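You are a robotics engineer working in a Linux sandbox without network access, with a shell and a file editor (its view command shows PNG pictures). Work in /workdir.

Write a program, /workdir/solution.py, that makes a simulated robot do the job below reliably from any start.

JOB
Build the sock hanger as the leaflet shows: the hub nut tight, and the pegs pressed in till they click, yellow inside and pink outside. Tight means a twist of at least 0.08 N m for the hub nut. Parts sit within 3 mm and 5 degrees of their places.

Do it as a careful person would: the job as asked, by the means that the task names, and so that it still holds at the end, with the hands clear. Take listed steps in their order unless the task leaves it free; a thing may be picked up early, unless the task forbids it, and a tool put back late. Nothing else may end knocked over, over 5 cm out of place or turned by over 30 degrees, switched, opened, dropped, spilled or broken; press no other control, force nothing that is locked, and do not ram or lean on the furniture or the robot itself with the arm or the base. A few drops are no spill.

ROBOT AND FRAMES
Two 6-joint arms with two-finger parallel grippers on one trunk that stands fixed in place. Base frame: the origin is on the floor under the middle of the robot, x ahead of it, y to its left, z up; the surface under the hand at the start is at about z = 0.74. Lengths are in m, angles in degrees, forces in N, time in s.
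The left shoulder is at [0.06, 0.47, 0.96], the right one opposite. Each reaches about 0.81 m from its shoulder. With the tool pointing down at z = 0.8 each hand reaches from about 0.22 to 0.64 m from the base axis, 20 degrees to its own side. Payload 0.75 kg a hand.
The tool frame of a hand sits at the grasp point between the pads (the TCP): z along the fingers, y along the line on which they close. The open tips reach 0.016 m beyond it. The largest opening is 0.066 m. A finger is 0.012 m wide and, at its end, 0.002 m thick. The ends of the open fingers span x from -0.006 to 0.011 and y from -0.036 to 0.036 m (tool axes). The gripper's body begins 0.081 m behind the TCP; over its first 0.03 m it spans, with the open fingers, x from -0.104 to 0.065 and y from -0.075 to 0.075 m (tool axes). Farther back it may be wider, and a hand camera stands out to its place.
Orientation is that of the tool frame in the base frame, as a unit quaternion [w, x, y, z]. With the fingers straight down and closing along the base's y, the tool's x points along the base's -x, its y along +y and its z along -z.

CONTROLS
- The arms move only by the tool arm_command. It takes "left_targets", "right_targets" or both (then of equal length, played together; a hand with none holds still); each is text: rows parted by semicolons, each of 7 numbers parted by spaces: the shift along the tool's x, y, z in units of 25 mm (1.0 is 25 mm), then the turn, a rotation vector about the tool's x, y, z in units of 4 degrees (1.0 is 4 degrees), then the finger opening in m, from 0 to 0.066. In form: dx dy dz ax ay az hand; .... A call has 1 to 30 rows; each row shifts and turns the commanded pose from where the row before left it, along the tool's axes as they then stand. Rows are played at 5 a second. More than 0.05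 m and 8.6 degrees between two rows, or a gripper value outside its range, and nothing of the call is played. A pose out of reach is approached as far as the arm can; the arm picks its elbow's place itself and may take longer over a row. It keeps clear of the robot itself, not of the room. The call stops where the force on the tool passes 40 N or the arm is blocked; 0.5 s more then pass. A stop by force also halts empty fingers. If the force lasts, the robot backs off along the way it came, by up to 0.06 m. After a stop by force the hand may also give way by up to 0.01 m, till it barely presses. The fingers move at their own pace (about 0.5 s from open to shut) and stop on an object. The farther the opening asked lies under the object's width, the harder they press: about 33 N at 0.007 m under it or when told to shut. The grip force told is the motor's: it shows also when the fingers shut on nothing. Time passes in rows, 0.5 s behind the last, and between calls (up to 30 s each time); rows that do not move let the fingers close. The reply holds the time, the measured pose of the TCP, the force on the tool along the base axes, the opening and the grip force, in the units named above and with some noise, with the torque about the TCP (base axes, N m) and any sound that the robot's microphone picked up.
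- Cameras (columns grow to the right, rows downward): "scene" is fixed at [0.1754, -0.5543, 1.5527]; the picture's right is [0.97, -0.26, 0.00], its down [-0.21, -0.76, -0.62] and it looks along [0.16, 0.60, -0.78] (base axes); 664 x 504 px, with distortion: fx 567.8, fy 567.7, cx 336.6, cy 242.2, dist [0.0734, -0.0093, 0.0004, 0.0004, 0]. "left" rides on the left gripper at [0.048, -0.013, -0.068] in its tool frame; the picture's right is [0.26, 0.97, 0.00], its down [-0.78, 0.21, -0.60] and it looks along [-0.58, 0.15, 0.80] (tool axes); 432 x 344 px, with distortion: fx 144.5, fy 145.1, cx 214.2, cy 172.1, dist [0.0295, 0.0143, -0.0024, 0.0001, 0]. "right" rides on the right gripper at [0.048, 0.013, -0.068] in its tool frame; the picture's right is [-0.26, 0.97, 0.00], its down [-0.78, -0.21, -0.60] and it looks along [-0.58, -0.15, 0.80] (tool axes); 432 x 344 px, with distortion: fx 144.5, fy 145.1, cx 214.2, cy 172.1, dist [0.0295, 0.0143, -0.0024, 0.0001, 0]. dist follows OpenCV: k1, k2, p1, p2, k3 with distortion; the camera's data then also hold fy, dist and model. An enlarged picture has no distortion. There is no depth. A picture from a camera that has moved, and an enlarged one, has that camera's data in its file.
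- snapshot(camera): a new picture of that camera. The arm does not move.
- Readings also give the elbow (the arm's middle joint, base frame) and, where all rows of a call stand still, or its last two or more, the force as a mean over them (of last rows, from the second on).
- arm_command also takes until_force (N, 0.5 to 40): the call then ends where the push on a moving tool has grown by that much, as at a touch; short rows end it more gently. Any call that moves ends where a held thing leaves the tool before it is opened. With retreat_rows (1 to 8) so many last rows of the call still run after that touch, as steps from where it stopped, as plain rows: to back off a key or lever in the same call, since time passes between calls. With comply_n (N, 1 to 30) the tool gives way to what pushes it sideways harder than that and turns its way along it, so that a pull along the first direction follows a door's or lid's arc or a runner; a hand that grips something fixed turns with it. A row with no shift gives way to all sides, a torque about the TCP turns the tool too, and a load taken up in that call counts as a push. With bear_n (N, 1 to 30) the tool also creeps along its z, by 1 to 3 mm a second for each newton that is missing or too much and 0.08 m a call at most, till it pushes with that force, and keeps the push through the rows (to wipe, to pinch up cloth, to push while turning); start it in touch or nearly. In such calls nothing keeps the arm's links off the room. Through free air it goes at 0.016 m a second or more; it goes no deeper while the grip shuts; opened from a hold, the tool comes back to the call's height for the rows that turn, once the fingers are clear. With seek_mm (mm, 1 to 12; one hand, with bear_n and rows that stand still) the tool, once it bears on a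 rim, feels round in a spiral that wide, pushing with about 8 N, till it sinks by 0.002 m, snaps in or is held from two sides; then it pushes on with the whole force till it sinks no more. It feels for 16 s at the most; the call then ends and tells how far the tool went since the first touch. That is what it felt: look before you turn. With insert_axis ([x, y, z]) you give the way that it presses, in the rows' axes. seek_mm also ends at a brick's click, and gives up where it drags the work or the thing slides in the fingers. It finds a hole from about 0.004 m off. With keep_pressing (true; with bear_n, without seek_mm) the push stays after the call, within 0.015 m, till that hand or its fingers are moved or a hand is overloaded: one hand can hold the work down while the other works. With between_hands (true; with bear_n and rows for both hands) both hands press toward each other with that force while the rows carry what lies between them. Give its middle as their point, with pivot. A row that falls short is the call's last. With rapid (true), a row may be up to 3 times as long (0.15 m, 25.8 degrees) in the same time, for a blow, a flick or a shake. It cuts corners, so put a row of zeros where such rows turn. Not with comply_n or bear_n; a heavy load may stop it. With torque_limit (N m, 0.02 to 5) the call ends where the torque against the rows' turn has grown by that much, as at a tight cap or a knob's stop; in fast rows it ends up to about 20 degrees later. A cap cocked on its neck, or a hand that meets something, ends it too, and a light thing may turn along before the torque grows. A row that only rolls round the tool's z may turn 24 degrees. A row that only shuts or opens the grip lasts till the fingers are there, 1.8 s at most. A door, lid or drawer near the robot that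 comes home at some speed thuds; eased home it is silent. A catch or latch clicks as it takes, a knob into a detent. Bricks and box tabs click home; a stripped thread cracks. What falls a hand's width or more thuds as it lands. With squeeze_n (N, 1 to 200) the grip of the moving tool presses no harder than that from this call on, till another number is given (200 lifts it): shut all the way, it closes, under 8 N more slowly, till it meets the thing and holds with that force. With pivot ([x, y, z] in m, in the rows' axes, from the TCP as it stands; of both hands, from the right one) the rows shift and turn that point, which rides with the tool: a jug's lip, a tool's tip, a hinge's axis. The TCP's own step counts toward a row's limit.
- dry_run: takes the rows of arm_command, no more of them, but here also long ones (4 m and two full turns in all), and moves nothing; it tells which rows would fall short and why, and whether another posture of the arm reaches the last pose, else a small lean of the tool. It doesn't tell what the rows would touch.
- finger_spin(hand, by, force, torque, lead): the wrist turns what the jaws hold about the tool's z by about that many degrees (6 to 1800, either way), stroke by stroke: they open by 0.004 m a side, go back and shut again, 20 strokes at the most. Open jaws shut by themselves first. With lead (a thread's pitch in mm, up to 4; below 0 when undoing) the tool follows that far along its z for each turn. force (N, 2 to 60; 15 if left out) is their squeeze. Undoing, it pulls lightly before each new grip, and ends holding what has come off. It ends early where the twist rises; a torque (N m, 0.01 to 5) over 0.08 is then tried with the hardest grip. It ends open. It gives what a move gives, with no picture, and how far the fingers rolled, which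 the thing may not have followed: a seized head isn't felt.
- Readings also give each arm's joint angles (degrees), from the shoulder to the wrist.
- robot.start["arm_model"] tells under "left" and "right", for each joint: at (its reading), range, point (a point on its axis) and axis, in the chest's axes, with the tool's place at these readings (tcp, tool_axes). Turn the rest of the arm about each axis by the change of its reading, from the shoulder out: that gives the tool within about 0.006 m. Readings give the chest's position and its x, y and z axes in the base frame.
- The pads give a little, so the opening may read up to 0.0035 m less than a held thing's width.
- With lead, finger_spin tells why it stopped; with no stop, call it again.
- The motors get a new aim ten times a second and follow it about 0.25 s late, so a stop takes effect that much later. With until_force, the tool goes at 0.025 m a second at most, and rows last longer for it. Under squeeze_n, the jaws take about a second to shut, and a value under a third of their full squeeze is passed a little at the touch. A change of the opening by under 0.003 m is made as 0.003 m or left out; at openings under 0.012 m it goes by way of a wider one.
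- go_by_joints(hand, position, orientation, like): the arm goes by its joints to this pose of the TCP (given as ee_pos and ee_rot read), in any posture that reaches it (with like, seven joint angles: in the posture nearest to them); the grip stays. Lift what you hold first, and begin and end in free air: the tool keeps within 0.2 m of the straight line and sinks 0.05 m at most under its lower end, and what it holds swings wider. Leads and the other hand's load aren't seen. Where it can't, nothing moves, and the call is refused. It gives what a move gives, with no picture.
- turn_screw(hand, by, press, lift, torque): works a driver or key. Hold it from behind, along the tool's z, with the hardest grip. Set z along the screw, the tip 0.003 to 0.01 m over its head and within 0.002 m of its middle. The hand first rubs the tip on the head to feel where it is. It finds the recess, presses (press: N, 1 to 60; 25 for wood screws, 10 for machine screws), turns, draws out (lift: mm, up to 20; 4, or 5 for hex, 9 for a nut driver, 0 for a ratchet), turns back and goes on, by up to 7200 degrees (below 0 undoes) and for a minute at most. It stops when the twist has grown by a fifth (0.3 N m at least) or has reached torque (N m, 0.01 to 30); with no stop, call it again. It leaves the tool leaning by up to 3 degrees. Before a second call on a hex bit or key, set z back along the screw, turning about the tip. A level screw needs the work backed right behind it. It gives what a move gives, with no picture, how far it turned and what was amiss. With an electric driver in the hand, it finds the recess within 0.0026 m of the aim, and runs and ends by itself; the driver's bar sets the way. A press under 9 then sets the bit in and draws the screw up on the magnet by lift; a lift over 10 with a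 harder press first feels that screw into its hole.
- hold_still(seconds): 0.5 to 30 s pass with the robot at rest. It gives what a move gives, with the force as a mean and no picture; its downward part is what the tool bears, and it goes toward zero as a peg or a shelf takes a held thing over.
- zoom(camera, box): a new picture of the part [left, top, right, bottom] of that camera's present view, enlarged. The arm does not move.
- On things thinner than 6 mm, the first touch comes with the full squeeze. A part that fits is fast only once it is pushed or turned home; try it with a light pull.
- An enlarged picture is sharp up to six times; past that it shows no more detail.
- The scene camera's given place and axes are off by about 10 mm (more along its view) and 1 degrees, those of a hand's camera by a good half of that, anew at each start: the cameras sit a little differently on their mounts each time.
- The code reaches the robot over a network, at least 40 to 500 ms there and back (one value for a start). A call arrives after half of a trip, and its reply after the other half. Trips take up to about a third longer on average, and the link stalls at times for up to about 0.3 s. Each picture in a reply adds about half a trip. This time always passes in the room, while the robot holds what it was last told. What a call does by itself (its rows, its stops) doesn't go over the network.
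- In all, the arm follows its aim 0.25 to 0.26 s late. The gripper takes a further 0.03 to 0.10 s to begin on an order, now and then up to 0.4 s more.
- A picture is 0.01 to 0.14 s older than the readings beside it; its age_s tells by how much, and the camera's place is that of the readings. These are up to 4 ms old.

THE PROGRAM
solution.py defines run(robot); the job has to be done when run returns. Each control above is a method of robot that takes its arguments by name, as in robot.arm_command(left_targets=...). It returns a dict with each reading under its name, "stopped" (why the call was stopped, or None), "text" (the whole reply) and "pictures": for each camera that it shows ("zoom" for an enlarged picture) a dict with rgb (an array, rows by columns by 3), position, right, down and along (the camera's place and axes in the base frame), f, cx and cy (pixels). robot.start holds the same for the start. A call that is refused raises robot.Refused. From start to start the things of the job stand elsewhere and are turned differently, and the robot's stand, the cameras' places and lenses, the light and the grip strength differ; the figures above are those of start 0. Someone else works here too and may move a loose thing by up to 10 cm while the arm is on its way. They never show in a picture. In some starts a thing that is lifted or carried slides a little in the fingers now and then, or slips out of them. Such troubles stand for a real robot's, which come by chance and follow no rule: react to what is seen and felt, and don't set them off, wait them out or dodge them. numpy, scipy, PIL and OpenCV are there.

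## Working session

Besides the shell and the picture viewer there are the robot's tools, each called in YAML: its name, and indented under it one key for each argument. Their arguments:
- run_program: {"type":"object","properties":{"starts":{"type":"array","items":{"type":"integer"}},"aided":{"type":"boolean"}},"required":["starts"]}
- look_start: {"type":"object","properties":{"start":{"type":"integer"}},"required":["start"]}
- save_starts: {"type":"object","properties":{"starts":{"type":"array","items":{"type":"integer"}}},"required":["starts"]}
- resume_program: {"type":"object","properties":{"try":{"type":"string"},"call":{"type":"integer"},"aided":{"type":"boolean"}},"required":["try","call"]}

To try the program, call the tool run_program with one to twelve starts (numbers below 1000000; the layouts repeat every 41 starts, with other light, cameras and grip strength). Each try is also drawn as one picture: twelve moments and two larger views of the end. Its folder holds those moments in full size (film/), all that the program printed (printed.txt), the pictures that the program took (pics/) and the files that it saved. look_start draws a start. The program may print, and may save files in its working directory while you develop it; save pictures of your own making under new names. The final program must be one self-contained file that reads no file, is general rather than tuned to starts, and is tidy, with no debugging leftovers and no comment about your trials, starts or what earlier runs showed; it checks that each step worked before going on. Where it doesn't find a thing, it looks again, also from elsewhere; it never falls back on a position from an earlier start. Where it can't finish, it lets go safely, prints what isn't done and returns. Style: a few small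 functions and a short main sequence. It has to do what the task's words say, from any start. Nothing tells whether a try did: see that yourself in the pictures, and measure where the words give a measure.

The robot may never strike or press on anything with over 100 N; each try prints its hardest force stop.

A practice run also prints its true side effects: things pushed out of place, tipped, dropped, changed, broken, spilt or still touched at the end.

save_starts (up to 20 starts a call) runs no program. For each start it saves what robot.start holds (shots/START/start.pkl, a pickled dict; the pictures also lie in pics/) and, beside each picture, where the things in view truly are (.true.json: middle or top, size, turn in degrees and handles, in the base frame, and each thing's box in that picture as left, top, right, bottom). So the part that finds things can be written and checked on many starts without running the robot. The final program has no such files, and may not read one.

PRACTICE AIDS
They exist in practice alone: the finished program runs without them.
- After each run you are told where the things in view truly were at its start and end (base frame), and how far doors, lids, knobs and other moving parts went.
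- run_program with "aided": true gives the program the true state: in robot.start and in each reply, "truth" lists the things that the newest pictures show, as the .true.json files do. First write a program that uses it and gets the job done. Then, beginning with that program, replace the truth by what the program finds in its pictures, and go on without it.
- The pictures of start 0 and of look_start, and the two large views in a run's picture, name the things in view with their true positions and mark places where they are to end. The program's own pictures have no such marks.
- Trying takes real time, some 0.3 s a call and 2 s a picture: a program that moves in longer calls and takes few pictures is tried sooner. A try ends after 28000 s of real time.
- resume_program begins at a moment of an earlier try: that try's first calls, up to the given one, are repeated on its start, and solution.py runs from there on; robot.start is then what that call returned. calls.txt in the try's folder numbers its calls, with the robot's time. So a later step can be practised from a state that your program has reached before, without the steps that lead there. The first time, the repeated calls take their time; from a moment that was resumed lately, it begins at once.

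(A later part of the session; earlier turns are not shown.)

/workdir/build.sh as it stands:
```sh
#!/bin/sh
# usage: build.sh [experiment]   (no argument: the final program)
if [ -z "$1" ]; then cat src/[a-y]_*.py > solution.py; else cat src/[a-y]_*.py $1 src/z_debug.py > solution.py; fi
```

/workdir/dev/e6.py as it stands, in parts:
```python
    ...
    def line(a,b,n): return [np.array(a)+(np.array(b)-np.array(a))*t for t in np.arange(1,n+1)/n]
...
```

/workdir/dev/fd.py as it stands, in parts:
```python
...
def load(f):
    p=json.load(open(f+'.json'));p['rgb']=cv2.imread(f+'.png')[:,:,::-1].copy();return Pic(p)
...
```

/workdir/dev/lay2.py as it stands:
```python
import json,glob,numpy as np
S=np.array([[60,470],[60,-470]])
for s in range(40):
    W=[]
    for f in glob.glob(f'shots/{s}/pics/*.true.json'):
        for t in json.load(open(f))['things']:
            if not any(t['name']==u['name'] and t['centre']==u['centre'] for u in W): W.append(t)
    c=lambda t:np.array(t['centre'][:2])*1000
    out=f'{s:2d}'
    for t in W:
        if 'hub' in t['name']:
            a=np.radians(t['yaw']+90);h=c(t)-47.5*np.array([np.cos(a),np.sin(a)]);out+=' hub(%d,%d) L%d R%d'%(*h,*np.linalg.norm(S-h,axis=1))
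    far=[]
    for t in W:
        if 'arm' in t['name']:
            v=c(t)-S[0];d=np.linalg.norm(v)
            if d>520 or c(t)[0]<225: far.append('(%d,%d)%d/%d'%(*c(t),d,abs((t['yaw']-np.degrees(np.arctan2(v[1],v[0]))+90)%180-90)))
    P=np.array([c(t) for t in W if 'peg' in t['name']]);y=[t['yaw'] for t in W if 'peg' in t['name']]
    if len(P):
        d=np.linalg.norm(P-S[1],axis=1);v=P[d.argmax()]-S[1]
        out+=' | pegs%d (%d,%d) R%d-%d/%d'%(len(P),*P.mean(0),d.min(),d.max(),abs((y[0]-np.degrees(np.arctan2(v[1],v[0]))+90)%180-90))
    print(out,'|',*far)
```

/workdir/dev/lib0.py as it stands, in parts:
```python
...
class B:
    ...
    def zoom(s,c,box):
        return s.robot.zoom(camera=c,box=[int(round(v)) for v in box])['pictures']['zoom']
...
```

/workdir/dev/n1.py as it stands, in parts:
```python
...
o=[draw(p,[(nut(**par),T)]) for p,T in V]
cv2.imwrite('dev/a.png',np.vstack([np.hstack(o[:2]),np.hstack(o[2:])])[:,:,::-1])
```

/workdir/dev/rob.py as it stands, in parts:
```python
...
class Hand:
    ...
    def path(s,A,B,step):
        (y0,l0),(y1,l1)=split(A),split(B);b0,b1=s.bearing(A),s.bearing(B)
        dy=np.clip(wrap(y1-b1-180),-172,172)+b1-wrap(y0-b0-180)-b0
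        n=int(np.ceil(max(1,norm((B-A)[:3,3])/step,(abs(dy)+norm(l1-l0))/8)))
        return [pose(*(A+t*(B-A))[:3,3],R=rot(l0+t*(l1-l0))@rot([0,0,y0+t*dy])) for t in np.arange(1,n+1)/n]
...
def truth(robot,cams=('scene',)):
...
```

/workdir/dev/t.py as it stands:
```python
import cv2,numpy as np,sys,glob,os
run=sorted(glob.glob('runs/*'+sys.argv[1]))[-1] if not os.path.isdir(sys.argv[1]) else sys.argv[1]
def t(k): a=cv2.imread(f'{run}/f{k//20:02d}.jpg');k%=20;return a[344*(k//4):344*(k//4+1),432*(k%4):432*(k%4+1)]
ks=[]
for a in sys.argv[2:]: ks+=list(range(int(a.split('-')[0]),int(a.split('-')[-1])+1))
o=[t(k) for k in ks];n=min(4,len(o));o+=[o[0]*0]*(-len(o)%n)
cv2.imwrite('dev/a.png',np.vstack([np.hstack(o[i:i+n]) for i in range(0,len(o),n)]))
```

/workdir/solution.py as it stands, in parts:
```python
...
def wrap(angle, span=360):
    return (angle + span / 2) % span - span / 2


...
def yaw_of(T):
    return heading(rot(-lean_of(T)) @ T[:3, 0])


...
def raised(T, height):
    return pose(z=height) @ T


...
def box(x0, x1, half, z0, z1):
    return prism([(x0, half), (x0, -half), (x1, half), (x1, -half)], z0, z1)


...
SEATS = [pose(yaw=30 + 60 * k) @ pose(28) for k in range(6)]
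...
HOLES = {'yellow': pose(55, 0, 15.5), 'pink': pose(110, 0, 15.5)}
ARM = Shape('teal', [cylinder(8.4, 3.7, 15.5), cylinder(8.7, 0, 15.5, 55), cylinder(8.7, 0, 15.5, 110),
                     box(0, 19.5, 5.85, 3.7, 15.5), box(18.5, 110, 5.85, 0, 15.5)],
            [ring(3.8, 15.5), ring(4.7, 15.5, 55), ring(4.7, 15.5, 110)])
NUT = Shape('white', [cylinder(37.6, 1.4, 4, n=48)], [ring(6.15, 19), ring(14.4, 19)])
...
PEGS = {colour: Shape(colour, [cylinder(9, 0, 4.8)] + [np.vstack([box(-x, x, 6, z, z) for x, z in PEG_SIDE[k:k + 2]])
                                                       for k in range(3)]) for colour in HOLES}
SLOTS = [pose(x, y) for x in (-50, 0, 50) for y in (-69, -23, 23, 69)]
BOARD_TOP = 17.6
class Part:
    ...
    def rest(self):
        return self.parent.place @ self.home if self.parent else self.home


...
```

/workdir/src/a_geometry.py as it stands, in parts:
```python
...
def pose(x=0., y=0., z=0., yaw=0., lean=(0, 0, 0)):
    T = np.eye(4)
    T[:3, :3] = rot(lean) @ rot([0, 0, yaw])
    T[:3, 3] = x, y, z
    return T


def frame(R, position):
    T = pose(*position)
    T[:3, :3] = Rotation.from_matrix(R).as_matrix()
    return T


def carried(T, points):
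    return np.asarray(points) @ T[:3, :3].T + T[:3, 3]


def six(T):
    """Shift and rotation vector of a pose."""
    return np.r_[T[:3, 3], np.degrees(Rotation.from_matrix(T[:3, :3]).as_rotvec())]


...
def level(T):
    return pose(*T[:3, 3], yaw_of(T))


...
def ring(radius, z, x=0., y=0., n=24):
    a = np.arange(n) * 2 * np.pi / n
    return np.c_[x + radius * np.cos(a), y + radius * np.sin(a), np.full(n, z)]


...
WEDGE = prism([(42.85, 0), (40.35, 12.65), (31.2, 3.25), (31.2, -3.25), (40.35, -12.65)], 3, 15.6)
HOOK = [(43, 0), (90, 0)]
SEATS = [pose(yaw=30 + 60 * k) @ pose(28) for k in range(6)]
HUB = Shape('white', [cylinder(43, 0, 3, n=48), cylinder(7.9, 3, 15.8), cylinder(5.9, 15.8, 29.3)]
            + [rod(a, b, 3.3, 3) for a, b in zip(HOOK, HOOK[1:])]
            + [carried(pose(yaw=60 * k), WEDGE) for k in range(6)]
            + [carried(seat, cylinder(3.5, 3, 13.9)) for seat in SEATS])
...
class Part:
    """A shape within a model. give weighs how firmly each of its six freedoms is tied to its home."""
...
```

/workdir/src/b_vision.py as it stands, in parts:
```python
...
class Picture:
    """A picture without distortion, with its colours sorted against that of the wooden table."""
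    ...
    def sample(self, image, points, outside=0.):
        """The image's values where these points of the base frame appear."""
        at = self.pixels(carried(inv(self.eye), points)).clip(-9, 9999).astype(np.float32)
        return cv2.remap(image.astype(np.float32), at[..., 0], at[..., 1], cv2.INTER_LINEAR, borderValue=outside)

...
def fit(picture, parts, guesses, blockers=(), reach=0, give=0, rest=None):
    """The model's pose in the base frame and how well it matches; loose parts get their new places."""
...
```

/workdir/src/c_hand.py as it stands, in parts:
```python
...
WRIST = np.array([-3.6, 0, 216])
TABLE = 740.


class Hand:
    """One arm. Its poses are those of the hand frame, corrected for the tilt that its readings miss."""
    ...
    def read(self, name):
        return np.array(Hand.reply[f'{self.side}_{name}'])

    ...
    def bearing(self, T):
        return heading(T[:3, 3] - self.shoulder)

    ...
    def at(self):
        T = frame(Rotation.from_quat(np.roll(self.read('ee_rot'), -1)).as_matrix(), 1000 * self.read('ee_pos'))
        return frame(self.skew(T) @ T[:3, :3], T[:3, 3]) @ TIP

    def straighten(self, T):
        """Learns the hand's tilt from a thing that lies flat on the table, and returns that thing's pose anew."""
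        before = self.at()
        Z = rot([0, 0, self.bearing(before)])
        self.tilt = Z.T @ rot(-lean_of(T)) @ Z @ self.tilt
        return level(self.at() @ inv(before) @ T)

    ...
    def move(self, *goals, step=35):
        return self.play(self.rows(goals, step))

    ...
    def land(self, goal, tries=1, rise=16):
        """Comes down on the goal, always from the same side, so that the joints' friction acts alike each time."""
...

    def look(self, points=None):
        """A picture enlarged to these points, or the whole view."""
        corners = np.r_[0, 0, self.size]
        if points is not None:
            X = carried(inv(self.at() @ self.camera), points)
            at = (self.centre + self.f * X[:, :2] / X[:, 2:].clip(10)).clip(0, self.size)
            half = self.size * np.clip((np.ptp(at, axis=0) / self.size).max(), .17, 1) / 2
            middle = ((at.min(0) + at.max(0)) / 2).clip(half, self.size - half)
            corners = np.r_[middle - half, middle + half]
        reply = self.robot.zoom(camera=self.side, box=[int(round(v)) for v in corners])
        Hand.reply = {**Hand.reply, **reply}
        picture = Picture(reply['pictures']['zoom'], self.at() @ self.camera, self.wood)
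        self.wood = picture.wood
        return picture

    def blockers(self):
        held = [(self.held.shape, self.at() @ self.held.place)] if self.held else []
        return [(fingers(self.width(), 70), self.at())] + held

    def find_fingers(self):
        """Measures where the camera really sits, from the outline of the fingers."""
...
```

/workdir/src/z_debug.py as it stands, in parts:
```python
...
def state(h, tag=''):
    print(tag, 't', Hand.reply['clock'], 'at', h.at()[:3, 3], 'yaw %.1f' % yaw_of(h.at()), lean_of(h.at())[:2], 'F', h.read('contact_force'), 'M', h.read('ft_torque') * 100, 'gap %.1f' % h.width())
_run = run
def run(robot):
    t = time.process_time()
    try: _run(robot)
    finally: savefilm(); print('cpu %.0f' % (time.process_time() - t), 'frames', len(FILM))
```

```bash
cd /workdir && python dev/lay2.py; python - <<'E'
import pickle,numpy as np
d=pickle.load(open('shots/16/start.pkl','rb'))
print(d.keys()); print(d['arm_model']['right'])
E
```

```text
 0 hub(365,26) L538 R582 | pegs9 (339,-252) R314-417/7 | (194,218)285/44 (500,187)523/58
 1 hub(361,-114) L657 R465 | pegs9 (334,-373) R246-357/13 | (612,291)580/71 (425,45)560/23
 2 hub(364,78) L495 R627 | pegs9 (436,-176) R412-545/32 | (543,231)538/14
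 3 hub(394,92) L504 R654 | pegs9 (287,-234) R258-404/76 |
 4 hub(321,13) L526 R549 | pegs9 (373,-273) R330-434/9 | (500,81)587/1 (612,429)553/89
 5 hub(498,11) L634 R650 | pegs9 (402,-169) R385-521/42 | (552,242)542/15 (596,544)541/19
 6 hub(555,-6) L687 R678 | pegs9 (517,-362) R412-538/23 | (684,316)642/59 (584,150)613/8
 7 hub(307,1) L530 R532 | pegs9 (430,-237) R365-506/58 | (563,318)525/88
 8 hub(494,-31) L663 R617 | pegs9 (360,-339) R281-394/15 |
 9 hub(408,102) L506 R670 | pegs9 (355,-217) R318-465/73 | (219,415)168/51
10 hub(447,47) L573 R646 | pegs9 (518,-224) R447-592/62 | (616,150)641/31 (584,438)524/21
11 hub(329,130) L433 R657 | pegs9 (329,-158) R343-478/36 | (617,368)566/20
12 hub(404,-87) L655 R515 | pegs9 (295,-299) R249-355/11 | (506,94)583/56 (553,285)526/39
13 hub(605,190) L612 R856 | pegs9 (488,-225) R454-558/7 | (476,135)534/25 (579,362)530/52
14 hub(437,2) L601 R604 | pegs9 (287,-279) R224-365/57 | (497,137)549/74
15 hub(509,249) L500 R847 | pegs9 (392,-224) R359-481/20 |
16 hub(483,107) L557 R716 | pegs9 (360,-230) R338-450/12 | (600,450)540/13
17 hub(389,-97) L655 R497 | pegs9 (365,-371) R258-389/30 | (486,99)564/45 (659,299)622/82 (572,262)552/65
18 hub(471,40) L594 R655 | pegs9 (433,-255) R391-494/6 | (714,305)674/47
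19 hub(552,-85) L742 R625 | pegs9 (342,-299) R257-398/57 | (348,27)528/50 (602,360)553/83 (488,134)544/37
20 hub(275,1) L515 R518 | pegs9 (348,-217) R319-450/29 | (573,177)590/64
21 hub(401,-45) L618 R544 | pegs9 (374,-285) R301-432/30 | (646,262)621/79 (456,86)551/31
22 hub(422,14) L582 R604 | pegs9 (473,-287) R412-518/8 | (648,448)588/85 (569,350)522/89
23 hub(513,50) L617 R690 | pegs9 (405,-213) R391-493/5 | (591,331)548/59 (371,45)526/9 (602,140)634/26
24 hub(244,-26) L529 R479 | pegs10 (326,-373) R209-346/54 | (208,294)229/75
25 hub(593,195) L599 R852 | pegs9 (475,-194) R446-566/16 | (668,445)608/73
26 hub(591,104) L645 R783 | pegs9 (371,-3) R488-633/62 | (586,498)526/13
27 hub(405,127) L486 R689 | pegs10 (482,-112) R479-618/53 | (609,460)549/74
28 hub(429,92) L528 R673 | pegs9 (351,-211) R317-457/54 | (635,372)583/89
29 hub(651,-111) L829 R691 | pegs9 (379,-270) R315-445/27 | (611,182)621/43 (515,-15)665/58 (711,318)668/39 (437,96)531/6
30 hub(350,-39) L586 R519 | pegs9 (273,-243) R242-377/38 | (210,375)177/46
31 hub(515,14) L644 R664 | pegs9 (421,-250) R355-490/34 | (630,398)574/27 (647,202)645/71 (569,176)587/43
32 hub(598,-206) L864 R599 | pegs9 (281,-188) R287-433/68 |
33 hub(290,204) L352 R712 | pegs9 (308,-105) R376-519/82 | (584,494)524/0
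34 hub(413,124) L494 R691 | pegs9 (283,-232) R254-400/65 | (223,235)285/83
35 hub(393,51) L535 R619 | pegs9 (270,-186) R280-420/55 | (565,205)570/87
36 hub(426,-9) L603 R588 | pegs9 (367,-264) R297-441/61 | (597,334)553/82 (547,170)571/73
37 hub(507,-109) L732 R574 | pegs9 (273,-334) R186-320/34 | (505,148)549/57
38 hub(556,-164) L805 R582 | pegs9 (318,-307) R237-372/36 | (450,74)555/57 (690,331)645/66
39 hub(490,107) L562 R720 | pegs9 (355,-223) R340-450/11 |
dict_keys(['stopped', 'text', 'clock', 'left_ee_pos', 'left_ee_rot', 'left_contact_force', 'left_ft_torque', 'left_finger_gap', 'left_finger_force', 'left_joint angles', 'left_elbow', 'right_ee_pos', 'right_ee_rot', 'right_contact_force', 'right_ft_torque', 'right_finger_gap', 'right_finger_force', 'right_joint angles', 'right_elbow', 'chest position', 'chest axes', 'pictures', 'arm_model'])
{'at': [41.44, 11.18, 0.0, 86.39, -0.17, 83.65, 41.19], 'range': [[-175.0, 175.0], [-104.0, 70.0], [0.0, 0.0], [2.0, 178.0], [-175.0, 175.0], [-105.0, 126.0], [-175.0, 175.0]], 'point': [[0.06, -0.47, -0.048], [0.06, -0.47, 0.0], [0.06, -0.47, 0.0], [0.1474, -0.3928, 0.2828], [0.296, -0.2616, 0.2564], [0.3703, -0.196, 0.2432], [0.3689, -0.1977, 0.1385]], 'axis': [[0.0, 0.0, 1.0], [-0.6618, 0.7497, 0.0], [0.0, 0.0, 0.0], [-0.6618, 0.7497, 0.0], [0.7431, 0.6561, -0.1318], [-0.6621, 0.7494, -0.003], [-0.014, -0.0163, -0.9998]], 'slides': [False, False, False, False, False, False, False], 'tcp': [0.3676, -0.1993, 0.0435], 'tool_axes': [[-0.9999, -0.0039, 0.0133], [-0.0041, 0.9999, -0.0163], [-0.0132, -0.0163, -0.9998]]}
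```

```bash
cd /workdir && python - <<'E'
import pickle,numpy as np,json
S=pickle.load(open('runs/022_start26/survey.pkl','rb'))
for s in S: print(s[0],s[1]['rgb'].shape,s[1]['f'],s[1]['cx'],s[1]['cy'],np.round(s[2][:3,3]),s[4])
E
cat runs/022_start26/calls.txt | head -30 | tr '\n' ';'; ls runs/020_start16 runs/021_start16/pics | head -30; python - <<'E'
import os,glob
for r in ('020_start16','021_start16'):
    f=sorted(glob.glob(f'/workdir/runs/{r}/pics/*.png'),key=os.path.getmtime);print(r,len(f),os.path.getmtime(f[-1])-os.path.getmtime(f[0]))
E
```

```text
left (343, 432, 3) 153.3 214.6 170.4 [ 256.  210. 1123.] (np.float32(-0.29463696), np.float32(-0.3682685))
left (343, 432, 3) 153.3 214.6 170.4 [ 290.  205. 1104.] (np.float32(-0.29463696), np.float32(-0.3682685))
left (343, 432, 3) 153.3 214.6 170.4 [ 320.  207. 1082.] (np.float32(-0.29463696), np.float32(-0.3682685))
right (343, 432, 3) 153.3 214.6 170.4 [ 265. -196. 1121.] (np.float32(-0.3123393), np.float32(-0.3417971))
right (343, 432, 3) 153.3 214.6 170.4 [ 294. -197. 1111.] (np.float32(-0.3123393), np.float32(-0.3417971))
right (343, 432, 3) 153.3 214.6 170.4 [ 325. -198. 1088.] (np.float32(-0.3123393), np.float32(-0.3417971))
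1 2.2 s arm_command;2 4.8 s arm_command;3 7.0 s arm_command;4 8.0 s arm_command;5 8.1 s zoom;6 9.3 s arm_command;7 9.4 s zoom;8 10.7 s arm_command;9 10.8 s zoom;10 12.1 s arm_command;11 12.2 s zoom;12 14.4 s arm_command;13 16.6 s arm_command;14 17.8 s arm_command;15 17.9 s zoom;16 19.1 s arm_command;17 19.2 s zoom;18 20.5 s arm_command;19 20.6 s zoom;20 21.9 s arm_command;21 22.0 s zoom;22 24.3 s arm_command;23 24.4 s dry_run;24 24.5 s dry_run;25 24.6 s dry_run;26 24.7 s dry_run;27 24.8 s dry_run;28 24.9 s dry_run;29 25.1 s dry_run;30 25.2 s dry_run;runs/020_start16:
calls.txt
f00.jpg
f01.jpg
film
film.png
pics
printed.txt
solution.py

runs/021_start16/pics:
375_zoom.json
375_zoom.png
381_zoom.json
381_zoom.png
385_scene.json
385_scene.png
386_right.json
386_right.png
388_zoom.json
388_zoom.png
389_zoom.json
389_zoom.png
391_scene.json
391_scene.png
392_right.json
392_right.png
394_zoom.json
394_zoom.png
397_zoom.json
020_start16 40 0.0
021_start16 39 0.0
```

View /workdir/runs/021_start16/film.png

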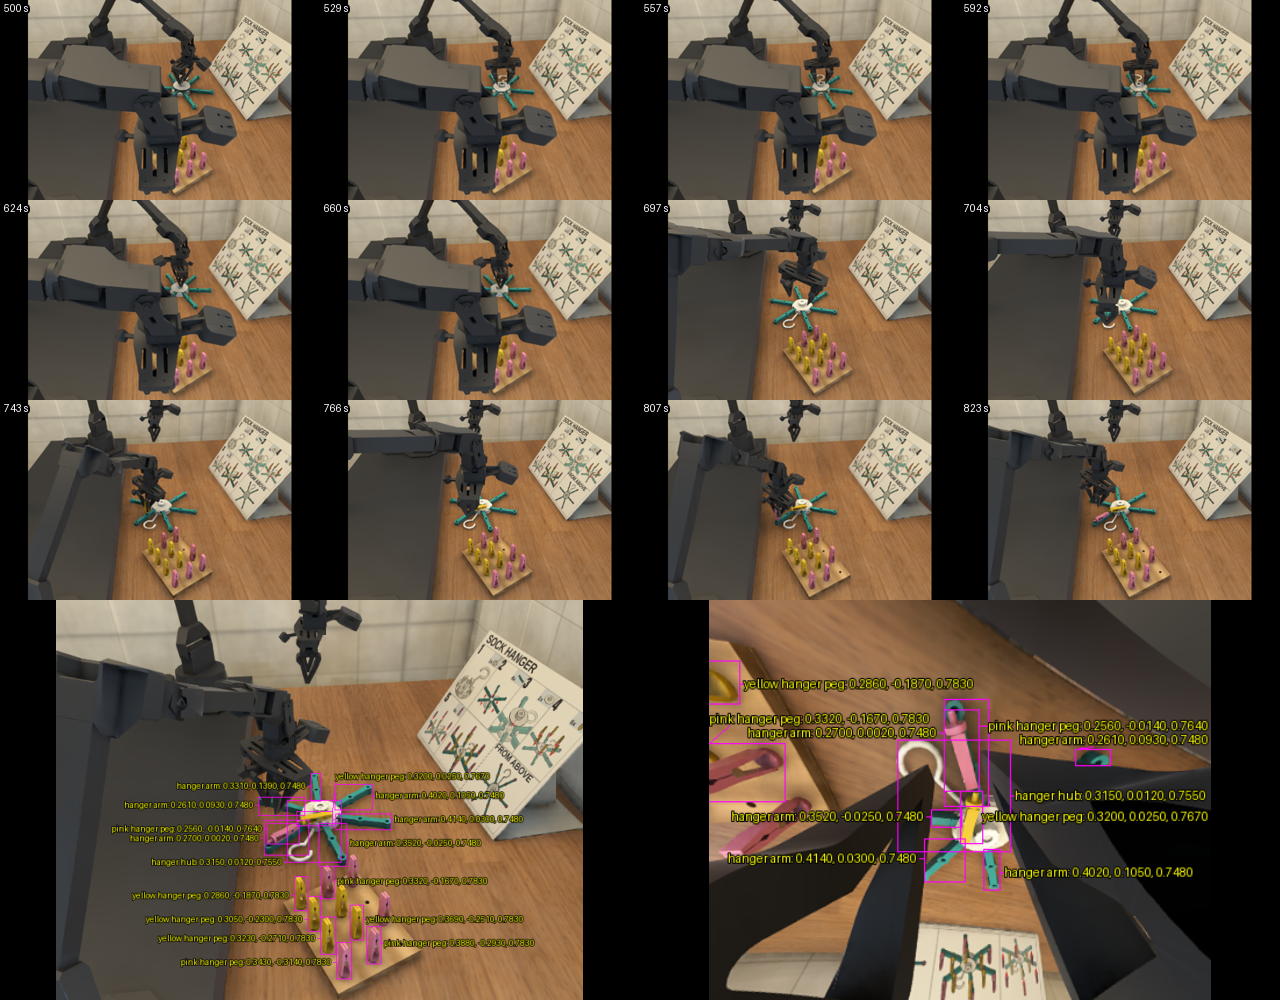

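```bash
cd /workdir && cat > src/d_things.py <<'E'
# ---------------------------------------------------------------- things

FLAT, FREE = [0, 0, 0, 200, 200, 0], [0, 0, 0, 3, 3, 0]
SWING, SEATED = [2e3, 2e3, 2e3, 2e3, 2e3, 3], [3, 3, 1, 3, 3, 1]


class Thing:
    """A model that lies on the table, and where it was seen last."""

    def __init__(self, name, parts, colours, span=360):
        self.name, self.parts, self.colours, self.span = name, parts, colours, span
        self.pose, self.match = None, 0.

    def where(self, part):
        return self.pose @ part.place

    def corners(self, margin=0, parts=None):
        points = np.vstack([carried(self.where(part), part.shape.corners) for part in parts or self.parts])
        return np.vstack([points + shift for shift in ring(margin, 0, n=4)])

    def refit(self, hand, picture, reach=0, yaws=(0,), give=FLAT):
        """Moves the model to where the picture shows it, if it does."""
        guesses = [self.pose @ pose(yaw=yaw) for yaw in yaws]
        T, self.match = fit(picture, self.parts, guesses, hand.blockers(), reach=reach, give=give)
        if self.match > .45:
            self.pose = level(T)
        return self.match > .45 and T

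    def see(self, hand, part=None, reach=0, margin=15, **options):
        return self.refit(hand, hand.look(self.corners(margin, part and [part])), reach, **options)
E
python - <<'E'
exec(open('/workdir/src/a_geometry.py').read());exec(open('/workdir/src/b_vision.py').read());exec(open('/workdir/src/c_hand.py').read())
import pickle,json,glob,time
from PIL import Image
def loadpic(f):
    d=json.load(open(f.replace('.png','.json')));d['rgb']=np.array(Image.open(f).convert('RGB'))
    eye=frame(np.c_[d['right'],d['down'],d['along']],1000*np.array(d['position']));return d,eye
fs=sorted(glob.glob('runs/022_start26/pics/*zoom.png'));print(fs)
d,eye=loadpic(fs[0]);p=Picture(d,eye,None)
t=time.time();T,q=fit(p,[Part(HUB)],[pose(591,104,740,y) for y in range(0,360,15)],reach=70,give=[0,0,0,3,3,0]);print(six(T),q,time.time()-t)
X,Y=np.meshgrid(np.arange(-50,150,.25),np.arange(60,-60,-.25));im=p.sample(d['rgb'],carried(T,np.dstack([X,Y,X*0+3]))).astype(np.uint8)
for x in range(-40,150,10): cv2.line(im,(int((x+50)*4),235),(int((x+50)*4),245),(255,0,0))
cv2.imwrite('dev/a.png',im[:,:,::-1])
print([ (f,json.load(open(f)).get('f')) for f in glob.glob('runs/01[3-6]*/pics/*zoom.json')][:5])
E
```

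```text
['runs/022_start26/pics/006_zoom.png', 'runs/022_start26/pics/008_zoom.png', 'runs/022_start26/pics/010_zoom.png', 'runs/022_start26/pics/013_zoom.png', 'runs/022_start26/pics/018_zoom.png', 'runs/022_start26/pics/020_zoom.png', 'runs/022_start26/pics/022_zoom.png', 'runs/022_start26/pics/024_zoom.png']
[603.06179028 124.0275696  731.37343071   1.03712607  -1.09125364
 107.54253019] 0.8714574898785425 0.3250255584716797
[('runs/016_start16/pics/241_zoom.json', 306.2), ('runs/016_start16/pics/283_zoom.json', 380.2), ('runs/016_start16/pics/246_zoom.json', 324.9), ('runs/016_start16/pics/309_zoom.json', 240.9), ('runs/016_start16/pics/280_zoom.json', 238.0)]
```

View /workdir/dev/a.png

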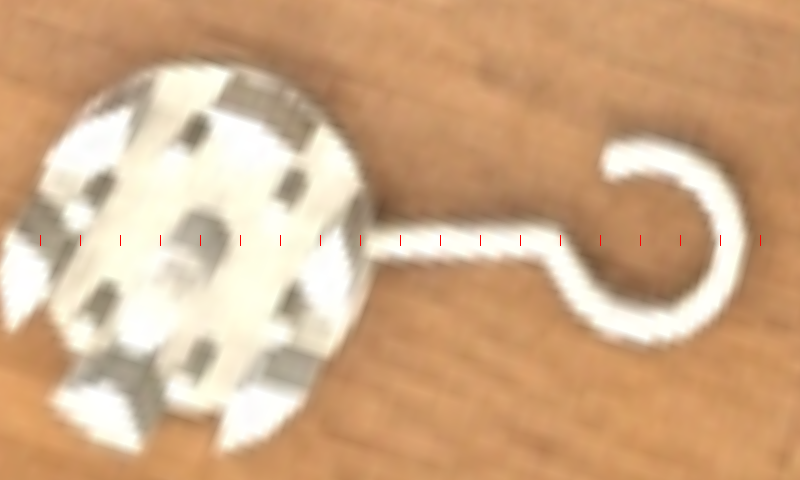

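```bash
cd /workdir && grep -n "" runs/021_start16/calls.txt | sed -n '320,380p' | tr '\n' ';' | cut -c1-2500; python - <<'E'
import re
p='/workdir/src/a_geometry.py';s=open(p).read()
s=s.replace("HOOK = [(43, 0), (90, 0)]","HOOK = [(43, 0), (87, 0)] + [carried(pose(112, 0, 0, a), [22, 0, 0])[:2] for a in range(-150, 130, 38)]")
open(p,'w').write(s)
E
```

```text
320:320 665.0 s arm_command;321:321 665.6 s zoom;322:322 672.8 s arm_command;323:323 673.2 s zoom;324:324 674.8 s hold_still;325:325 681.3 s arm_command;326:326 683.7 s arm_command;327:327 689.4 s arm_command;328:328 690.9 s arm_command;329:329 691.4 s zoom;330:330 693.2 s arm_command;331:331 696.5 s arm_command;332:332 697.0 s snapshot;333:333 697.6 s snapshot;334:334 699.7 s arm_command;335:335 700.1 s zoom;336:336 700.8 s zoom;337:337 704.0 s arm_command;338:338 704.4 s snapshot;339:339 705.0 s snapshot;340:340 707.1 s arm_command;341:341 707.6 s zoom;342:342 711.2 s arm_command;343:343 714.1 s arm_command;344:344 714.5 s zoom;345:345 717.3 s arm_command;346:346 718.8 s arm_command;347:347 719.2 s zoom;348:348 720.8 s arm_command;349:349 722.1 s arm_command;350:350 723.4 s arm_command;351:351 724.7 s arm_command;352:352 727.8 s arm_command;353:353 728.2 s zoom;354:354 731.2 s arm_command;355:355 731.6 s zoom;356:356 734.7 s arm_command;357:357 735.2 s zoom;358:358 738.8 s arm_command;359:359 739.2 s zoom;360:360 743.1 s arm_command;361:361 743.5 s zoom;362:362 745.1 s arm_command;363:363 745.5 s zoom;364:364 747.1 s arm_command;365:365 747.5 s zoom;366:366 749.1 s arm_command;367:367 749.5 s zoom;368:368 751.1 s arm_command;369:369 751.5 s zoom;370:370 753.0 s arm_command;371:371 753.4 s zoom;372:372 755.0 s arm_command;373:373 755.4 s zoom;374:374 757.0 s arm_command;375:375 758.5 s arm_command;376:376 761.8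 s arm_command;377:377 762.2 s zoom;378:378 765.5 s arm_command;379:379 765.9 s snapshot;380:380 766.5 s snapshot;
```

```bash
cd /workdir && cat > src/d_things.py <<'E'
# ---------------------------------------------------------------- things

FLAT, FREE = [0, 0, 0, 200, 200, 0], [0, 0, 0, 3, 3, 0]
SWINGS, STANDS = [2e3, 2e3, 2e3, 2e3, 2e3, 3], [60, 60, 600, 60, 60, 2]


class Thing:
    """A model that lies on the table, and where it was seen last."""

    def __init__(self, name, parts):
        self.name, self.parts, self.pose, self.match = name, parts, None, 0.

    def where(self, part):
        return self.pose @ part.place

    def corners(self, margin, part=None):
        points = np.vstack([carried(self.where(p), p.shape.corners) for p in ([part] if part else self.parts)])
        return np.vstack([points + shift for shift in ring(margin, 0, n=4)])

    def refit(self, hand, picture, reach=0, yaws=(0,), give=FLAT):
        """Moves the model to where the picture shows it. False if it does not show there."""
        guesses = [self.pose @ pose(yaw=yaw) for yaw in yaws]
        T, self.match = fit(picture, self.parts, guesses, hand.blockers(), reach=reach, give=give)
        if self.match > .45:
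            self.pose = hand.straighten(T) if give is FREE else level(T)
        return self.match > .45

    def see(self, hand, part=None, reach=0, **options):
        return self.refit(hand, hand.look(self.corners(12 + reach, part)), reach, **options)


class Hanger(Thing):
    """The hub with all that has been put on it."""

    def __init__(self):
        super().__init__('hub', [Part(HUB)])
        self.arms = []

    def refit(self, hand, picture, reach=0, yaws=(0,), give=FLAT):
        if reach and self.arms:
            super().refit(hand, picture, reach, yaws)
            self.find_swings(picture)
            reach, yaws = 0, (0,)
        return super().refit(hand, picture, reach, yaws, give)

    def find_swings(self, picture):
        coloured = picture.masks['teal'] | picture.masks['pink'] | picture.masks['yellow']
        strip = np.array([[(x, y, 15.5) for x in range(20, 116, 4)] for y in (-4, 0, 4)])
        for arm in self.arms:
            places = [arm.place] + [arm.rest() @ pose(yaw=swing) for swing in range(-16, 17, 2)]
            shares = [picture.sample(coloured, carried(self.pose @ place, strip)).mean() for place in places]
            if max(shares) > shares[0] + .15:
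                arm.place = places[np.argmax(shares)]
        for part in self.parts:
            if part.parent:
                part.place = part.rest()


class Board(Thing):
    """The pegs that still stand in their board."""

    def __init__(self):
        super().__init__('peg board', [Part(PEGS['yellow'], slot, STANDS) for slot in SLOTS])

    def read_colours(self, picture):
        for peg in self.parts:
            top = carried(self.where(peg), np.array([box(-2, 2, 4, 52, 62)]))
            peg.shape = PEGS[max(PEGS, key=lambda colour: picture.sample(picture.masks[colour], top).mean())]


E
python - <<'E'
p='/workdir/src/c_hand.py';s=open(p).read()
s=s.replace('''    def look(self, points=None):''','''    def strained(self, force):
        """The pose to ask for so that the soft joints press straight down with this force, or pull up."""
        T = self.at()
        for joint in (1000 * self.read('elbow'), self.shoulder):
            T = pose(*joint, lean=np.degrees(np.cross(T[:3, 3] - joint, [0, 0, -force]) / STIFFNESS)) @ pose(*-joint) @ T
        return T

    def look(self, points=None):''')
s=s.replace("TABLE = 740.\n","TABLE = 740.\nSTIFFNESS = 139e3\n")
open(p,'w').write(s)
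p='/workdir/src/z_debug.py';s=open(p).read()
s=s.replace("""    try: _run(robot)""","""    if 'left' not in robot.start.get('pictures', {}) or 'right' not in robot.start.get('pictures', {}):
        a, b = robot.snapshot(camera='left'), robot.snapshot(camera='right'); robot.start = {**robot.start, **b, 'pictures': {**a['pictures'], **b['pictures']}}
    try: _run(robot)""")
s=s.replace("_run = run","""def truth(name=''):
    return [(t['name'], np.array(t['centre']) * 1000, t['yaw'], t['tilt']) for t in Hand.reply.get('truth') or [] if name in t['name']]
_run = run""")
open(p,'w').write(s)
E
cat > dev/x2.py <<'E'
def see_held(hand, picture):
    held = hand.held
    T, match = fit(picture, [Part(held.shape)], [hand.at() @ held.place], hand.blockers()[:1], give=[0, 20, 0, 30, 1, 30], rest=hand.at() @ held.home)
    if match > .45: held.place = inv(hand.at()) @ T
    return match
def compare(hand, hanger, seat, reach=0):
    picture = hand.look(carried(seat(), box(-75, 60, 50, 0, 20)))
    q = see_held(hand, picture); hanger.refit(hand, picture, reach)
    e = six(inv(seat()) @ hand.at() @ hand.held.place)
    print('   rel', e, 'q %.2f %.2f' % (q, hanger.match), 'held', six(hand.held.place)[[0, 1, 2, 4]], 'at', hand.at()[:3, 3], 'F', hand.read('contact_force'))
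    return e
def run(robot):
    L, R = Hand(robot, 'left'), Hand(robot, 'right')
    R.move(pose(340, -200, 960, 180)); R.find_fingers(); R.grip(66)
    board = Board(); board.pose = pose(360, -240, TABLE + BOARD_TOP)
    R.move(pose(370, -230, 940, R.bearing(board.pose) + 180))
    pic = R.look(board.corners(60)); print(board.refit(R, pic, 80, range(0, 180, 10), FREE), board.match, six(board.pose))
    pic = R.look(board.corners(20)); print(board.refit(R, pic, 0, (0,), FREE), board.match, six(board.pose)); board.read_colours(pic)
    print([p.shape.colour[0] for p in board.parts])
    H = Hanger(); H.arms = [Part(ARM, s, SWINGS) for s in SEATS]; H.parts += H.arms + [Part(NUT, pose(z=15.6))]; H.pose = pose(345, 55, 740)
    R.move(pose(345, 20, 920, R.bearing(H.pose) + 180))
    print(H.see(R, reach=50, yaws=range(0, 360, 10)), H.match, six(H.pose), [round(yaw_of(inv(a.home) @ a.place), 1) for a in H.arms])
    print(H.see(R, give=FREE), H.match, six(H.pose), [round(yaw_of(inv(a.home) @ a.place), 1) for a in H.arms], truth('hub'))
    near = sorted(H.arms, key=lambda a: norm(carried(H.where(a), [55, 0, 0]) - R.shoulder))
    for colour, arm, flip in (('yellow', near[0], 0), ('yellow', near[1], 0), ('pink', near[0], 0), ('pink', near[1], 180)):
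        peg = min((p for p in board.parts if p.shape.colour == colour), key=lambda p: norm(board.where(p)[:3, 3] - R.shoulder))
        grip = pose(0, 0, 6.5, 0 if abs(wrap(yaw_of(board.where(peg)) - R.bearing(board.pose) - 180)) < 90 else 180)
        goal = lambda z=0: raised(level(board.where(peg)) @ grip, z)
        R.gap = 28; R.move(pose(*R.at()[:2, 3], 900, yaw_of(R.at())), goal(135), goal(100))
        board.refit(R, R.look(board.corners(60, peg)), 20); print(colour, 'board', six(board.pose), board.match)
        R.land(goal(64)); board.refit(R, R.look(board.corners(35, peg)), 0); print(' off', six(inv(goal(64)) @ R.at()), board.match)
        R.land(goal(), rise=64); board.refit(R, R.look(board.corners(30, peg)), 0); print(' off', six(inv(goal()) @ R.at()), board.match)
        b0 = [t for t in truth('peg')]
        R.grip(0); state(R, ' shut'); board.parts.remove(peg); R.held = Part(peg.shape, inv(pose(0, 0, 6.5))); R.held.place = inv(R.at()) @ level(board.where(peg)) @ pose(yaw=yaw_of(grip))
        R.move(R.strained(-5), step=4); state(R, ' eased')
        R.move(raised(R.at(), 14), step=4); state(R, ' up')
        R.move(raised(R.at(), 85), step=12); pic = R.look(board.corners(30)); see_held(R, pic); board.refit(R, pic, 10)
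        print(' board moved', [np.round(t[1] - u[1]) for t in truth('peg') for u in b0 if norm((t[1] - u[1])) < 20][:2])
        seat = lambda: H.where(arm) @ HOLES[colour] @ pose(yaw=flip)
        goal = lambda z: raised(level(seat()), z) @ inv(R.held.place)
        R.move(goal(100), goal(60)); compare(R, H, seat, 15)
        R.land(goal(24)); compare(R, H, seat)
        for i in range(5):
            if i: R.move(R.strained(-8), step=6)
            R.land(goal(6), rise=22); e = compare(R, H, seat)
            if e[2] < 9: break
        for i in range(7):
            R.move(R.strained(4), step=4); e = compare(R, H, seat)
            if 'click' in Hand.reply['text'] or e[2] < .3 and i > 4: break
        print(truth(colour)); R.move(R.strained(-4 * i - 4), step=6); state(R, ' relaxed'); R.grip(28); R.held = None; R.move(R.strained(-5), step=6); R.move(raised(R.at(), 100), step=12)
        new = Part(peg.shape, HOLES[colour], [3, 3, 1, 3, 3, 1], arm); H.parts.append(new); H.see(R, new, 20); print(' final', six(inv(new.rest()) @ new.place), new.match, [t for t in truth('peg') if t[1][1] > -100])
E
./build.sh dev/x2.py && python -c "import ast;ast.parse(open('solution.py').read())"
```

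```text
(no output)
```

resume_program:
  try: "021_start16"
  call: 328
  aided: true

```text
start 16: the program ran to its end; ended at 1057 s after 204 calls; force stops 3, the hardest at 42 N; side effects: none; picture: runs/023_start16/film.png
truly, at the start (base frame, m): hanger hub middle [0.494, 0.154, 0.755], turned -13.0 degrees; hanger arm middle [0.23, 0.358, 0.748], turned -106.0 degrees; hanger arm middle [0.309, 0.311, 0.748], turned -85.0 degrees; hanger arm middle [0.432, 0.396, 0.748], turned 10.0 degrees; hanger arm middle [0.513, 0.315, 0.748], turned -26.0 degrees; hanger arm middle [0.6, 0.45, 0.748], turned -16.0 degrees; hanger arm middle [0.321, 0.147, 0.748], turned -113.0 degrees; yellow hanger peg middle [0.4, -0.175, 0.783], turned 28.0 degrees; pink hanger peg middle [0.443, -0.256, 0.783], turned 28.0 degrees; yellow hanger peg middle [0.312, -0.222, 0.783], turned 28.0 degrees; pink hanger peg middle [0.355, -0.303, 0.783], turned 28.0 degrees; yellow hanger peg middle [0.333, -0.263, 0.783], turned 28.0 degrees; pink hanger peg middle [0.334, -0.158, 0.783], turned 28.0 degrees; yellow hanger peg middle [0.378, -0.239, 0.783], turned 28.0 degrees; pink hanger peg middle [0.399, -0.28, 0.783], turned 28.0 degrees; yellow hanger peg middle [0.29, -0.181, 0.783], turned 28.0 degrees
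truly, at the end (base frame, m): hanger hub middle [0.319, 0.023, 0.755], turned 148.0 degrees; hanger arm middle [0.269, 0.096, 0.748], turned 161.0 degrees; hanger arm middle [0.336, 0.146, 0.748], turned 100.0 degrees; hanger arm middle [0.412, 0.111, 0.748], turned 39.0 degrees; hanger arm middle [0.42, 0.03, 0.748], turned -20.0 degrees; hanger arm middle [0.277, 0.015, 0.748], turned -141.0 degrees; hanger arm middle [0.355, -0.019, 0.748], turned -78.0 degrees; yellow hanger peg middle [0.399, -0.182, 0.783], turned 29.0 degrees; pink hanger peg middle [0.444, -0.262, 0.783], turned 30.0 degrees; yellow hanger peg middle [0.331, -0.073, 0.748], turned -111.0 degrees; pink hanger peg middle [0.234, -0.048, 0.748], turned 95.0 degrees; yellow hanger peg middle [0.334, -0.272, 0.783], turned 28.0 degrees; pink hanger peg middle [0.333, -0.167, 0.783], turned 29.0 degrees; yellow hanger peg middle [0.378, -0.247, 0.783], turned 30.0 degrees; pink hanger peg middle [0.381, -0.089, 0.758], turned -55.0 degrees; yellow hanger peg middle [0.289, -0.192, 0.783], turned 30.0 degrees

   rel [-0.7 -6.7 70.6 -1.7 -0.6 -2.3] q 0.75 0.17 held [ -0.2   0.2 -10.2   1.7] at [ 364.5 -105.2  808. ] F [0.5 0.8 2.2]
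   rel [ 2.8 -0.6 24.  -0.3 -0.6  2.5] q 0.71 0.12 held [ -0.2   0.3 -10.5   1.4] at [ 353.7 -103.3  761.7] F [0.9 1.1 2. ]
   rel [ 2.  -1.9 20.4 -0.2 -1.1  0. ] q 0.90 0.17 held [ 0.4  0.  -8.2  0.6] at [ 355.  -104.4  755.7] F [-4.3 -5.2 20.4]
   rel [ 4.  -3.3 20.6 -0.6 -0.9 -0.7] q 0.92 0.17 held [ 0.4  0.  -8.   0.6] at [ 357.2 -102.   755.8] F [-4.8 -4.7 19.2]
   rel [ 5.5 -4.1 20.8 -1.3 -1.2 -0.1] q 0.91 0.21 held [ 0.4 -0.  -7.7  0.5] at [ 358.  -100.5  755.7] F [-5.4 -4.9 16. ]
   rel [ 6.7 -5.5 20.8 -1.2 -1.4 -0.1] q 0.92 0.18 held [ 0.4 -0.  -7.7  0.5] at [359.3 -99.2 755.6] F [-4.4 -4.9 15.2]
   rel [ 4.5 -5.4 20.9 -1.1 -1.1  0. ] q 0.93 0.21 held [ 0.4 -0.  -7.7  0.5] at [ 359.5 -101.4  755.7] F [-3.2 -2.9 12.9]
   rel [ 4.7 -5.9 21.  -1.1 -1.2 -0.2] q 0.96 0.18 held [ 0.4 -0.  -7.7  0.4] at [ 360.  -101.   755.8] F [-3.1 -5.  19.7]
   rel [ 5.3 -6.6 21.  -1.1 -1.2 -0.3] q 0.93 0.20 held [ 0.4  0.  -7.7  0.4] at [ 360.4 -100.4  755.9] F [-5.2 -5.7 24.2]
   rel [ 5.3 -6.7 21.2 -1.  -0.8 -0.9] q 0.91 0.19 held [ 0.2 -0.  -7.1  1.1] at [ 360.6 -100.2  755.4] F [-2.  -2.2 31. ]
   rel [ 4.9 -6.3 20.7 -1.1 -1.8 -0.9] q 0.93 0.19 held [ 0.1  0.  -5.7  0.2] at [ 360.4 -100.4  753.5] F [ 0.1  0.9 34.6]
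   >> 1042.0 ['stopped in row 3 (right hand): the force on the tool passed its limit at 40 N (the readings are from after the stop); the commanded pose is now the measured one']
   rel [ 4.9 -5.2 19.9 -0.8 -1.9 -1.4] q 0.94 0.21 held [ 0.2  0.  -5.6 -0. ] at [ 359.5 -100.6  752.6] F [-0.6 -0.9 -1.6]
   rel [ 5.6 -6.2 19.8 -1.  -2.1 -1.3] q 0.94 0.16 held [ 0.2 -0.  -5.7 -0. ] at [360.1 -99.8 752.6] F [-1.9 -1.4  5.4]
   rel [ 5.4 -6.2 19.9 -0.9 -2.  -1.3] q 0.95 0.18 held [ 0.1  0.  -5.7  0. ] at [ 360.1 -100.   752.7] F [ 1.7  2.9 12.9]
[('pink hanger peg', array([ 444., -262.,  783.]), 30.0, 0), ('pink hanger peg', array([234., -48., 748.]), 95.0, 94), ('pink hanger peg', array([ 333., -167.,  783.]), 29.0, 0), ('pink hanger peg', array([ 353., -102.,  777.]), -91.0, 1)]
 relaxed t 1051.1 at [372.9 -84.  787.5] yaw 96.4 [ 5.6 -3.6] F [-0.6 -0.2 -2.6] M [ 5. -5. -7.] gap 10.9
 final [ 0.1  1.7  0.  -0.1  0.1  0.7] 0.08571428571428572 [('yellow hanger peg', array([331., -73., 748.]), -111.0, 93), ('pink hanger peg', array([234., -48., 748.]), 95.0, 94), ('pink hanger peg', array([381., -89., 758.]), -55.0, 69)]
cpu 30 frames 150
```

```bash
cd /workdir && head -48 runs/023_start16/printed.txt | cut -c1-200; python dev/t.py runs/023_start16 0-15
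```

```text
True 0.8773416592328278 [ 374.4 -225.4  750.8    0.     0.    32.2]
True 0.9193045028979046 [ 373.5 -223.1  751.1    0.     0.    32.2]
['p', 'y', 'y', 'y', 'p', 'y', 'y', 'p', 'p', 'p', 'y', 'p']
True 0.4978902953586498 [ 337.3   31.1  711.7   -0.    -0.  -113. ] [np.float64(1.4), np.float64(1.8), np.float64(-0.3), np.float64(-0.2), np.float64(1.0), np.float64(-2.2)]
False 0.220040899795501 [ 337.3   31.1  711.7   -0.    -0.  -113. ] [np.float64(0.5), np.float64(0.1), np.float64(0.9), np.float64(-0.7), np.float64(0.0), np.float64(-0.7)] [('hanger hub', array([318.
   >> 711.5 ['stopped in row 11 (right hand): the arm was blocked; the commanded pose is now the measured one']
yellow board [ 386.  -203.3  767.7    0.     0.    34.5] 0.7137476459510358
 off [-10.7  -4.    8.2  -0.3   1.4   0.1] 0.16666666666666666
 off [0.8 1.6 1.5 0.  0.1 0.1] 0.2668024439918534
 shut t 724.7 at [ 358.2 -253.4  774.5] yaw -145.7 [-0.2 -0.1] F [-0.3  0.2  2.5] M [ 4. -1.  4.] gap 0.0
 eased t 726.2 at [ 357.8 -253.8  774.3] yaw -145.8 [-0.3 -0. ] F [-0.4  0.  -2.2] M [ 6. -7. -3.] gap 0.0
 up t 728.0 at [ 356.  -255.6  783.3] yaw -145.9 [-0.8  0.3] F [ 0.1 -0.2 -3.9] M [ 0. -8. -6.] gap 0.0
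 board moved [array([0., 0., 0.]), array([0., 0., 0.])]
   rel [-7.7  3.2 71.8 -0.2  1.5 -0.2] q 0.00 0.13 held [-1.3 -2.4 -6.8  0. ] at [279.  -19.3 805.7] F [-0.3 -0.8  1.7]
   rel [ 0.3 -4.  24.9  0.2  0.1 -0.7] q 0.16 0.16 held [-1.3 -2.4 -6.8  0. ] at [268.7 -18.6 758.9] F [-0.6 -1.7  0.9]
   rel [-0.5 -0.8  9.1  0.1  0.1  0.2] q 0.19 0.17 held [-1.3 -2.4 -6.8  0. ] at [271.4 -20.8 743.1] F [-1.7 -3.2  5.7]
   rel [-6.7 -4.  20.8 -0.8  1.3 -0.2] q 0.27 0.13 held [-1.3 -2.4 -6.8  0. ] at [274.3 -14.7 754.7] F [-1.3  0.2  1.9]
   rel [-7.6 -5.1 22.6 -0.9  1.4  0. ] q 0.15 0.16 held [-1.3 -2.4 -6.8  0. ] at [274.3 -13.2 756.5] F [-2.1 -1.6  2.9]
   rel [-5.9 -4.7 20.  -0.9  0.9 -0.2] q 0.23 0.17 held [-1.3 -2.4 -6.8  0. ] at [273.2 -14.4 753.9] F [ 0.2 -0.4  2.1]
   rel [-8.8 -5.  22.1 -1.2  1.9 -0. ] q 0.13 0.17 held [-1.3 -2.4 -6.8  0. ] at [275.3 -12.6 756. ] F [0.2 1.3 1.8]
   rel [-4.7 -2.2 13.6 -0.5  1.  -0.1] q 0.35 0.17 held [-1.3 -2.4 -6.8  0. ] at [273.9 -17.3 747.5] F [0.8 1.3 1.8]
   rel [-2.4 -0.4  8.9 -0.2  0.5  0.2] q 0.21 0.20 held [-1.3 -2.4 -6.8  0. ] at [272.9 -19.8 742.9] F [-0.8 -1.7  8.4]
   rel [-2.3 -0.4  9.  -0.3  0.4 -0.1] q 0.16 0.19 held [-1.3 -2.4 -6.8  0. ] at [273. -20. 743.] F [ 0.1  1.4 14.9]
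   rel [-2.5 -0.2  9.1 -0.3  0.4 -0.3] q 0.31 0.18 held [-1.3 -2.4 -6.8  0. ] at [273.2 -20.  743.1] F [-1.1 -3.7 21.5]
   rel [-2.4  0.   9.2 -0.2  0.2 -0.6] q 0.25 0.18 held [-1.3 -2.4 -6.8  0. ] at [273.2 -20.2 743.2] F [-1.4 -4.8 28.7]
   rel [-2.4  0.2  9.3 -0.4  0.1 -0.7] q 0.00 0.16 held [-1.3 -2.4 -6.8  0. ] at [273.3 -20.3 743.3] F [ 0.3 -2.4 36.4]
   >> 784.2 ['stopped in row 3 (right hand): the force on the tool passed its limit at 42 N (the readings are from after the stop); the commanded pose is now the measured one']
   rel [-2.3 -1.4  8.6 -0.6  0.2 -1.2] q 0.29 0.17 held [-1.3 -2.4 -6.8  0. ] at [272.3 -19.2 742.6] F [1.6 3.1 0. ]
[('yellow hanger peg', array([ 400., -175.,  783.]), 28.0, 0), ('yellow hanger peg', array([ 312., -222.,  783.]), 28.0, 0), ('yellow hanger peg', array([ 333., -263.,  783.]), 27.0, 0), ('yellow hang
 relaxed t 788.6 at [285.4   8.5 798.2] yaw -143.6 [ 6.8 -3.3] F [ 0.8  2.6 -2.9] M [ -2.   4. -10.] gap 0.0
 final [ -1.5 -12.8  -0.1  -0.9   0.1 -14.8] 0.21428571428571427 []
yellow board [ 378.4 -213.9  755.8    0.     0.    34.1] 0.7680751173708921
 off [ 0.8  0.1  0.1  0.2  0.3 -0.3] 0.6094003241491086
 off [-1.1  0.4 -0.6 -0.1  0.  -2.4] 0.49642857142857144
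 shut t 811.5 at [ 323.  -222.1  760.9] yaw -145.7 [0.2 0.2] F [-0.8  1.8  4.3] M [14. 14. -2.] gap 10.9
 eased t 812.8 at [ 323.1 -222.1  760.8] yaw -145.5 [0.1 0.2] F [-0.6  0.2 -2.4] M [11.  3. -4.] gap 10.9
 up t 814.5 at [ 321.8 -224.7  771.3] yaw -145.5 [-0.4  0.4] F [-0.1  0.5 -3.6] M [  6. -10.  -7.] gap 10.9
 board moved [array([-1., -2.,  0.]), array([ 0., -1.,  0.])]
   rel [ 0.2  7.7 68.8  1.   1.4 -2.3] q 0.68 0.20 held [ 0.8  0.3 -8.1  2.1] at [355.7 -49.3 803.9] F [-1.1 -1.8  0.9]
   rel [-5.5 -1.4 25.1  0.4  0.1  2. ] q 0.61 0.15 held [ 1.   0.2 -7.4  2. ] at [344.9 -44.9 759.6] F [-0.9  0.4  2.2]
   rel [-1.3  1.  19.5  0.4  0.   0.3] q 0.60 0.19 held [ 1.1  0.2 -7.4  1.9] at [347.7 -48.7 753.9] F [-6.6 -8.4 17.8]
   rel [-4.1  5.  18.7  1.1  1.4  0.1] q 0.68 0.16 held [ 1.   0.2 -7.6  1.9] at [351.2 -45.7 753.4] F [-4.2 -5.4 12.1]
   rel [-5.9  4.3 18.   0.7  1.4 -0.3] q 0.61 0.19 held [ 0.9  0.3 -8.   1.8] at [350.4 -44.1 753.1] F [-2.7 -4.9  7.9]
   rel [-2.8  3.3 18.6  0.7  1.  -0.1] q 0.66 0.17 held [ 1.   0.2 -7.5  1.8] at [349.7 -47.2 753.3] F [-3.8 -5.9  2.1]
   rel [-6.   4.6 21.8  1.1  1.3 -0.2] q 0.71 0.19 held [ 1.   0.3 -7.6  1.6] at [350.7 -43.8 756.6] F [-2.8 -3.6  1.9]
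   rel [-5.5  4.7 18.1  1.1  2.1 -0.2] q 0.69 0.19 held [ 0.9  0.2 -7.8  2.5] at [350.9 -44.3 753. ] F [-0.9 -0.6  6.8]
   rel [-5.2  4.7 18.9  1.2  1.3 -0.5] q 0.67 0.16 held [ 1.1  0.2 -7.1  1.7] at [351.  -44.5 753.1] F [-1.1 -0.8 14.9]
   rel [-5.   4.9 18.8  1.1  1.  -0.7] q 0.76 0.19 held [ 1.   0.2 -7.4  1.5] at [351.2 -44.7 753.3] F [ 0.2 -1.3 22.1]
```

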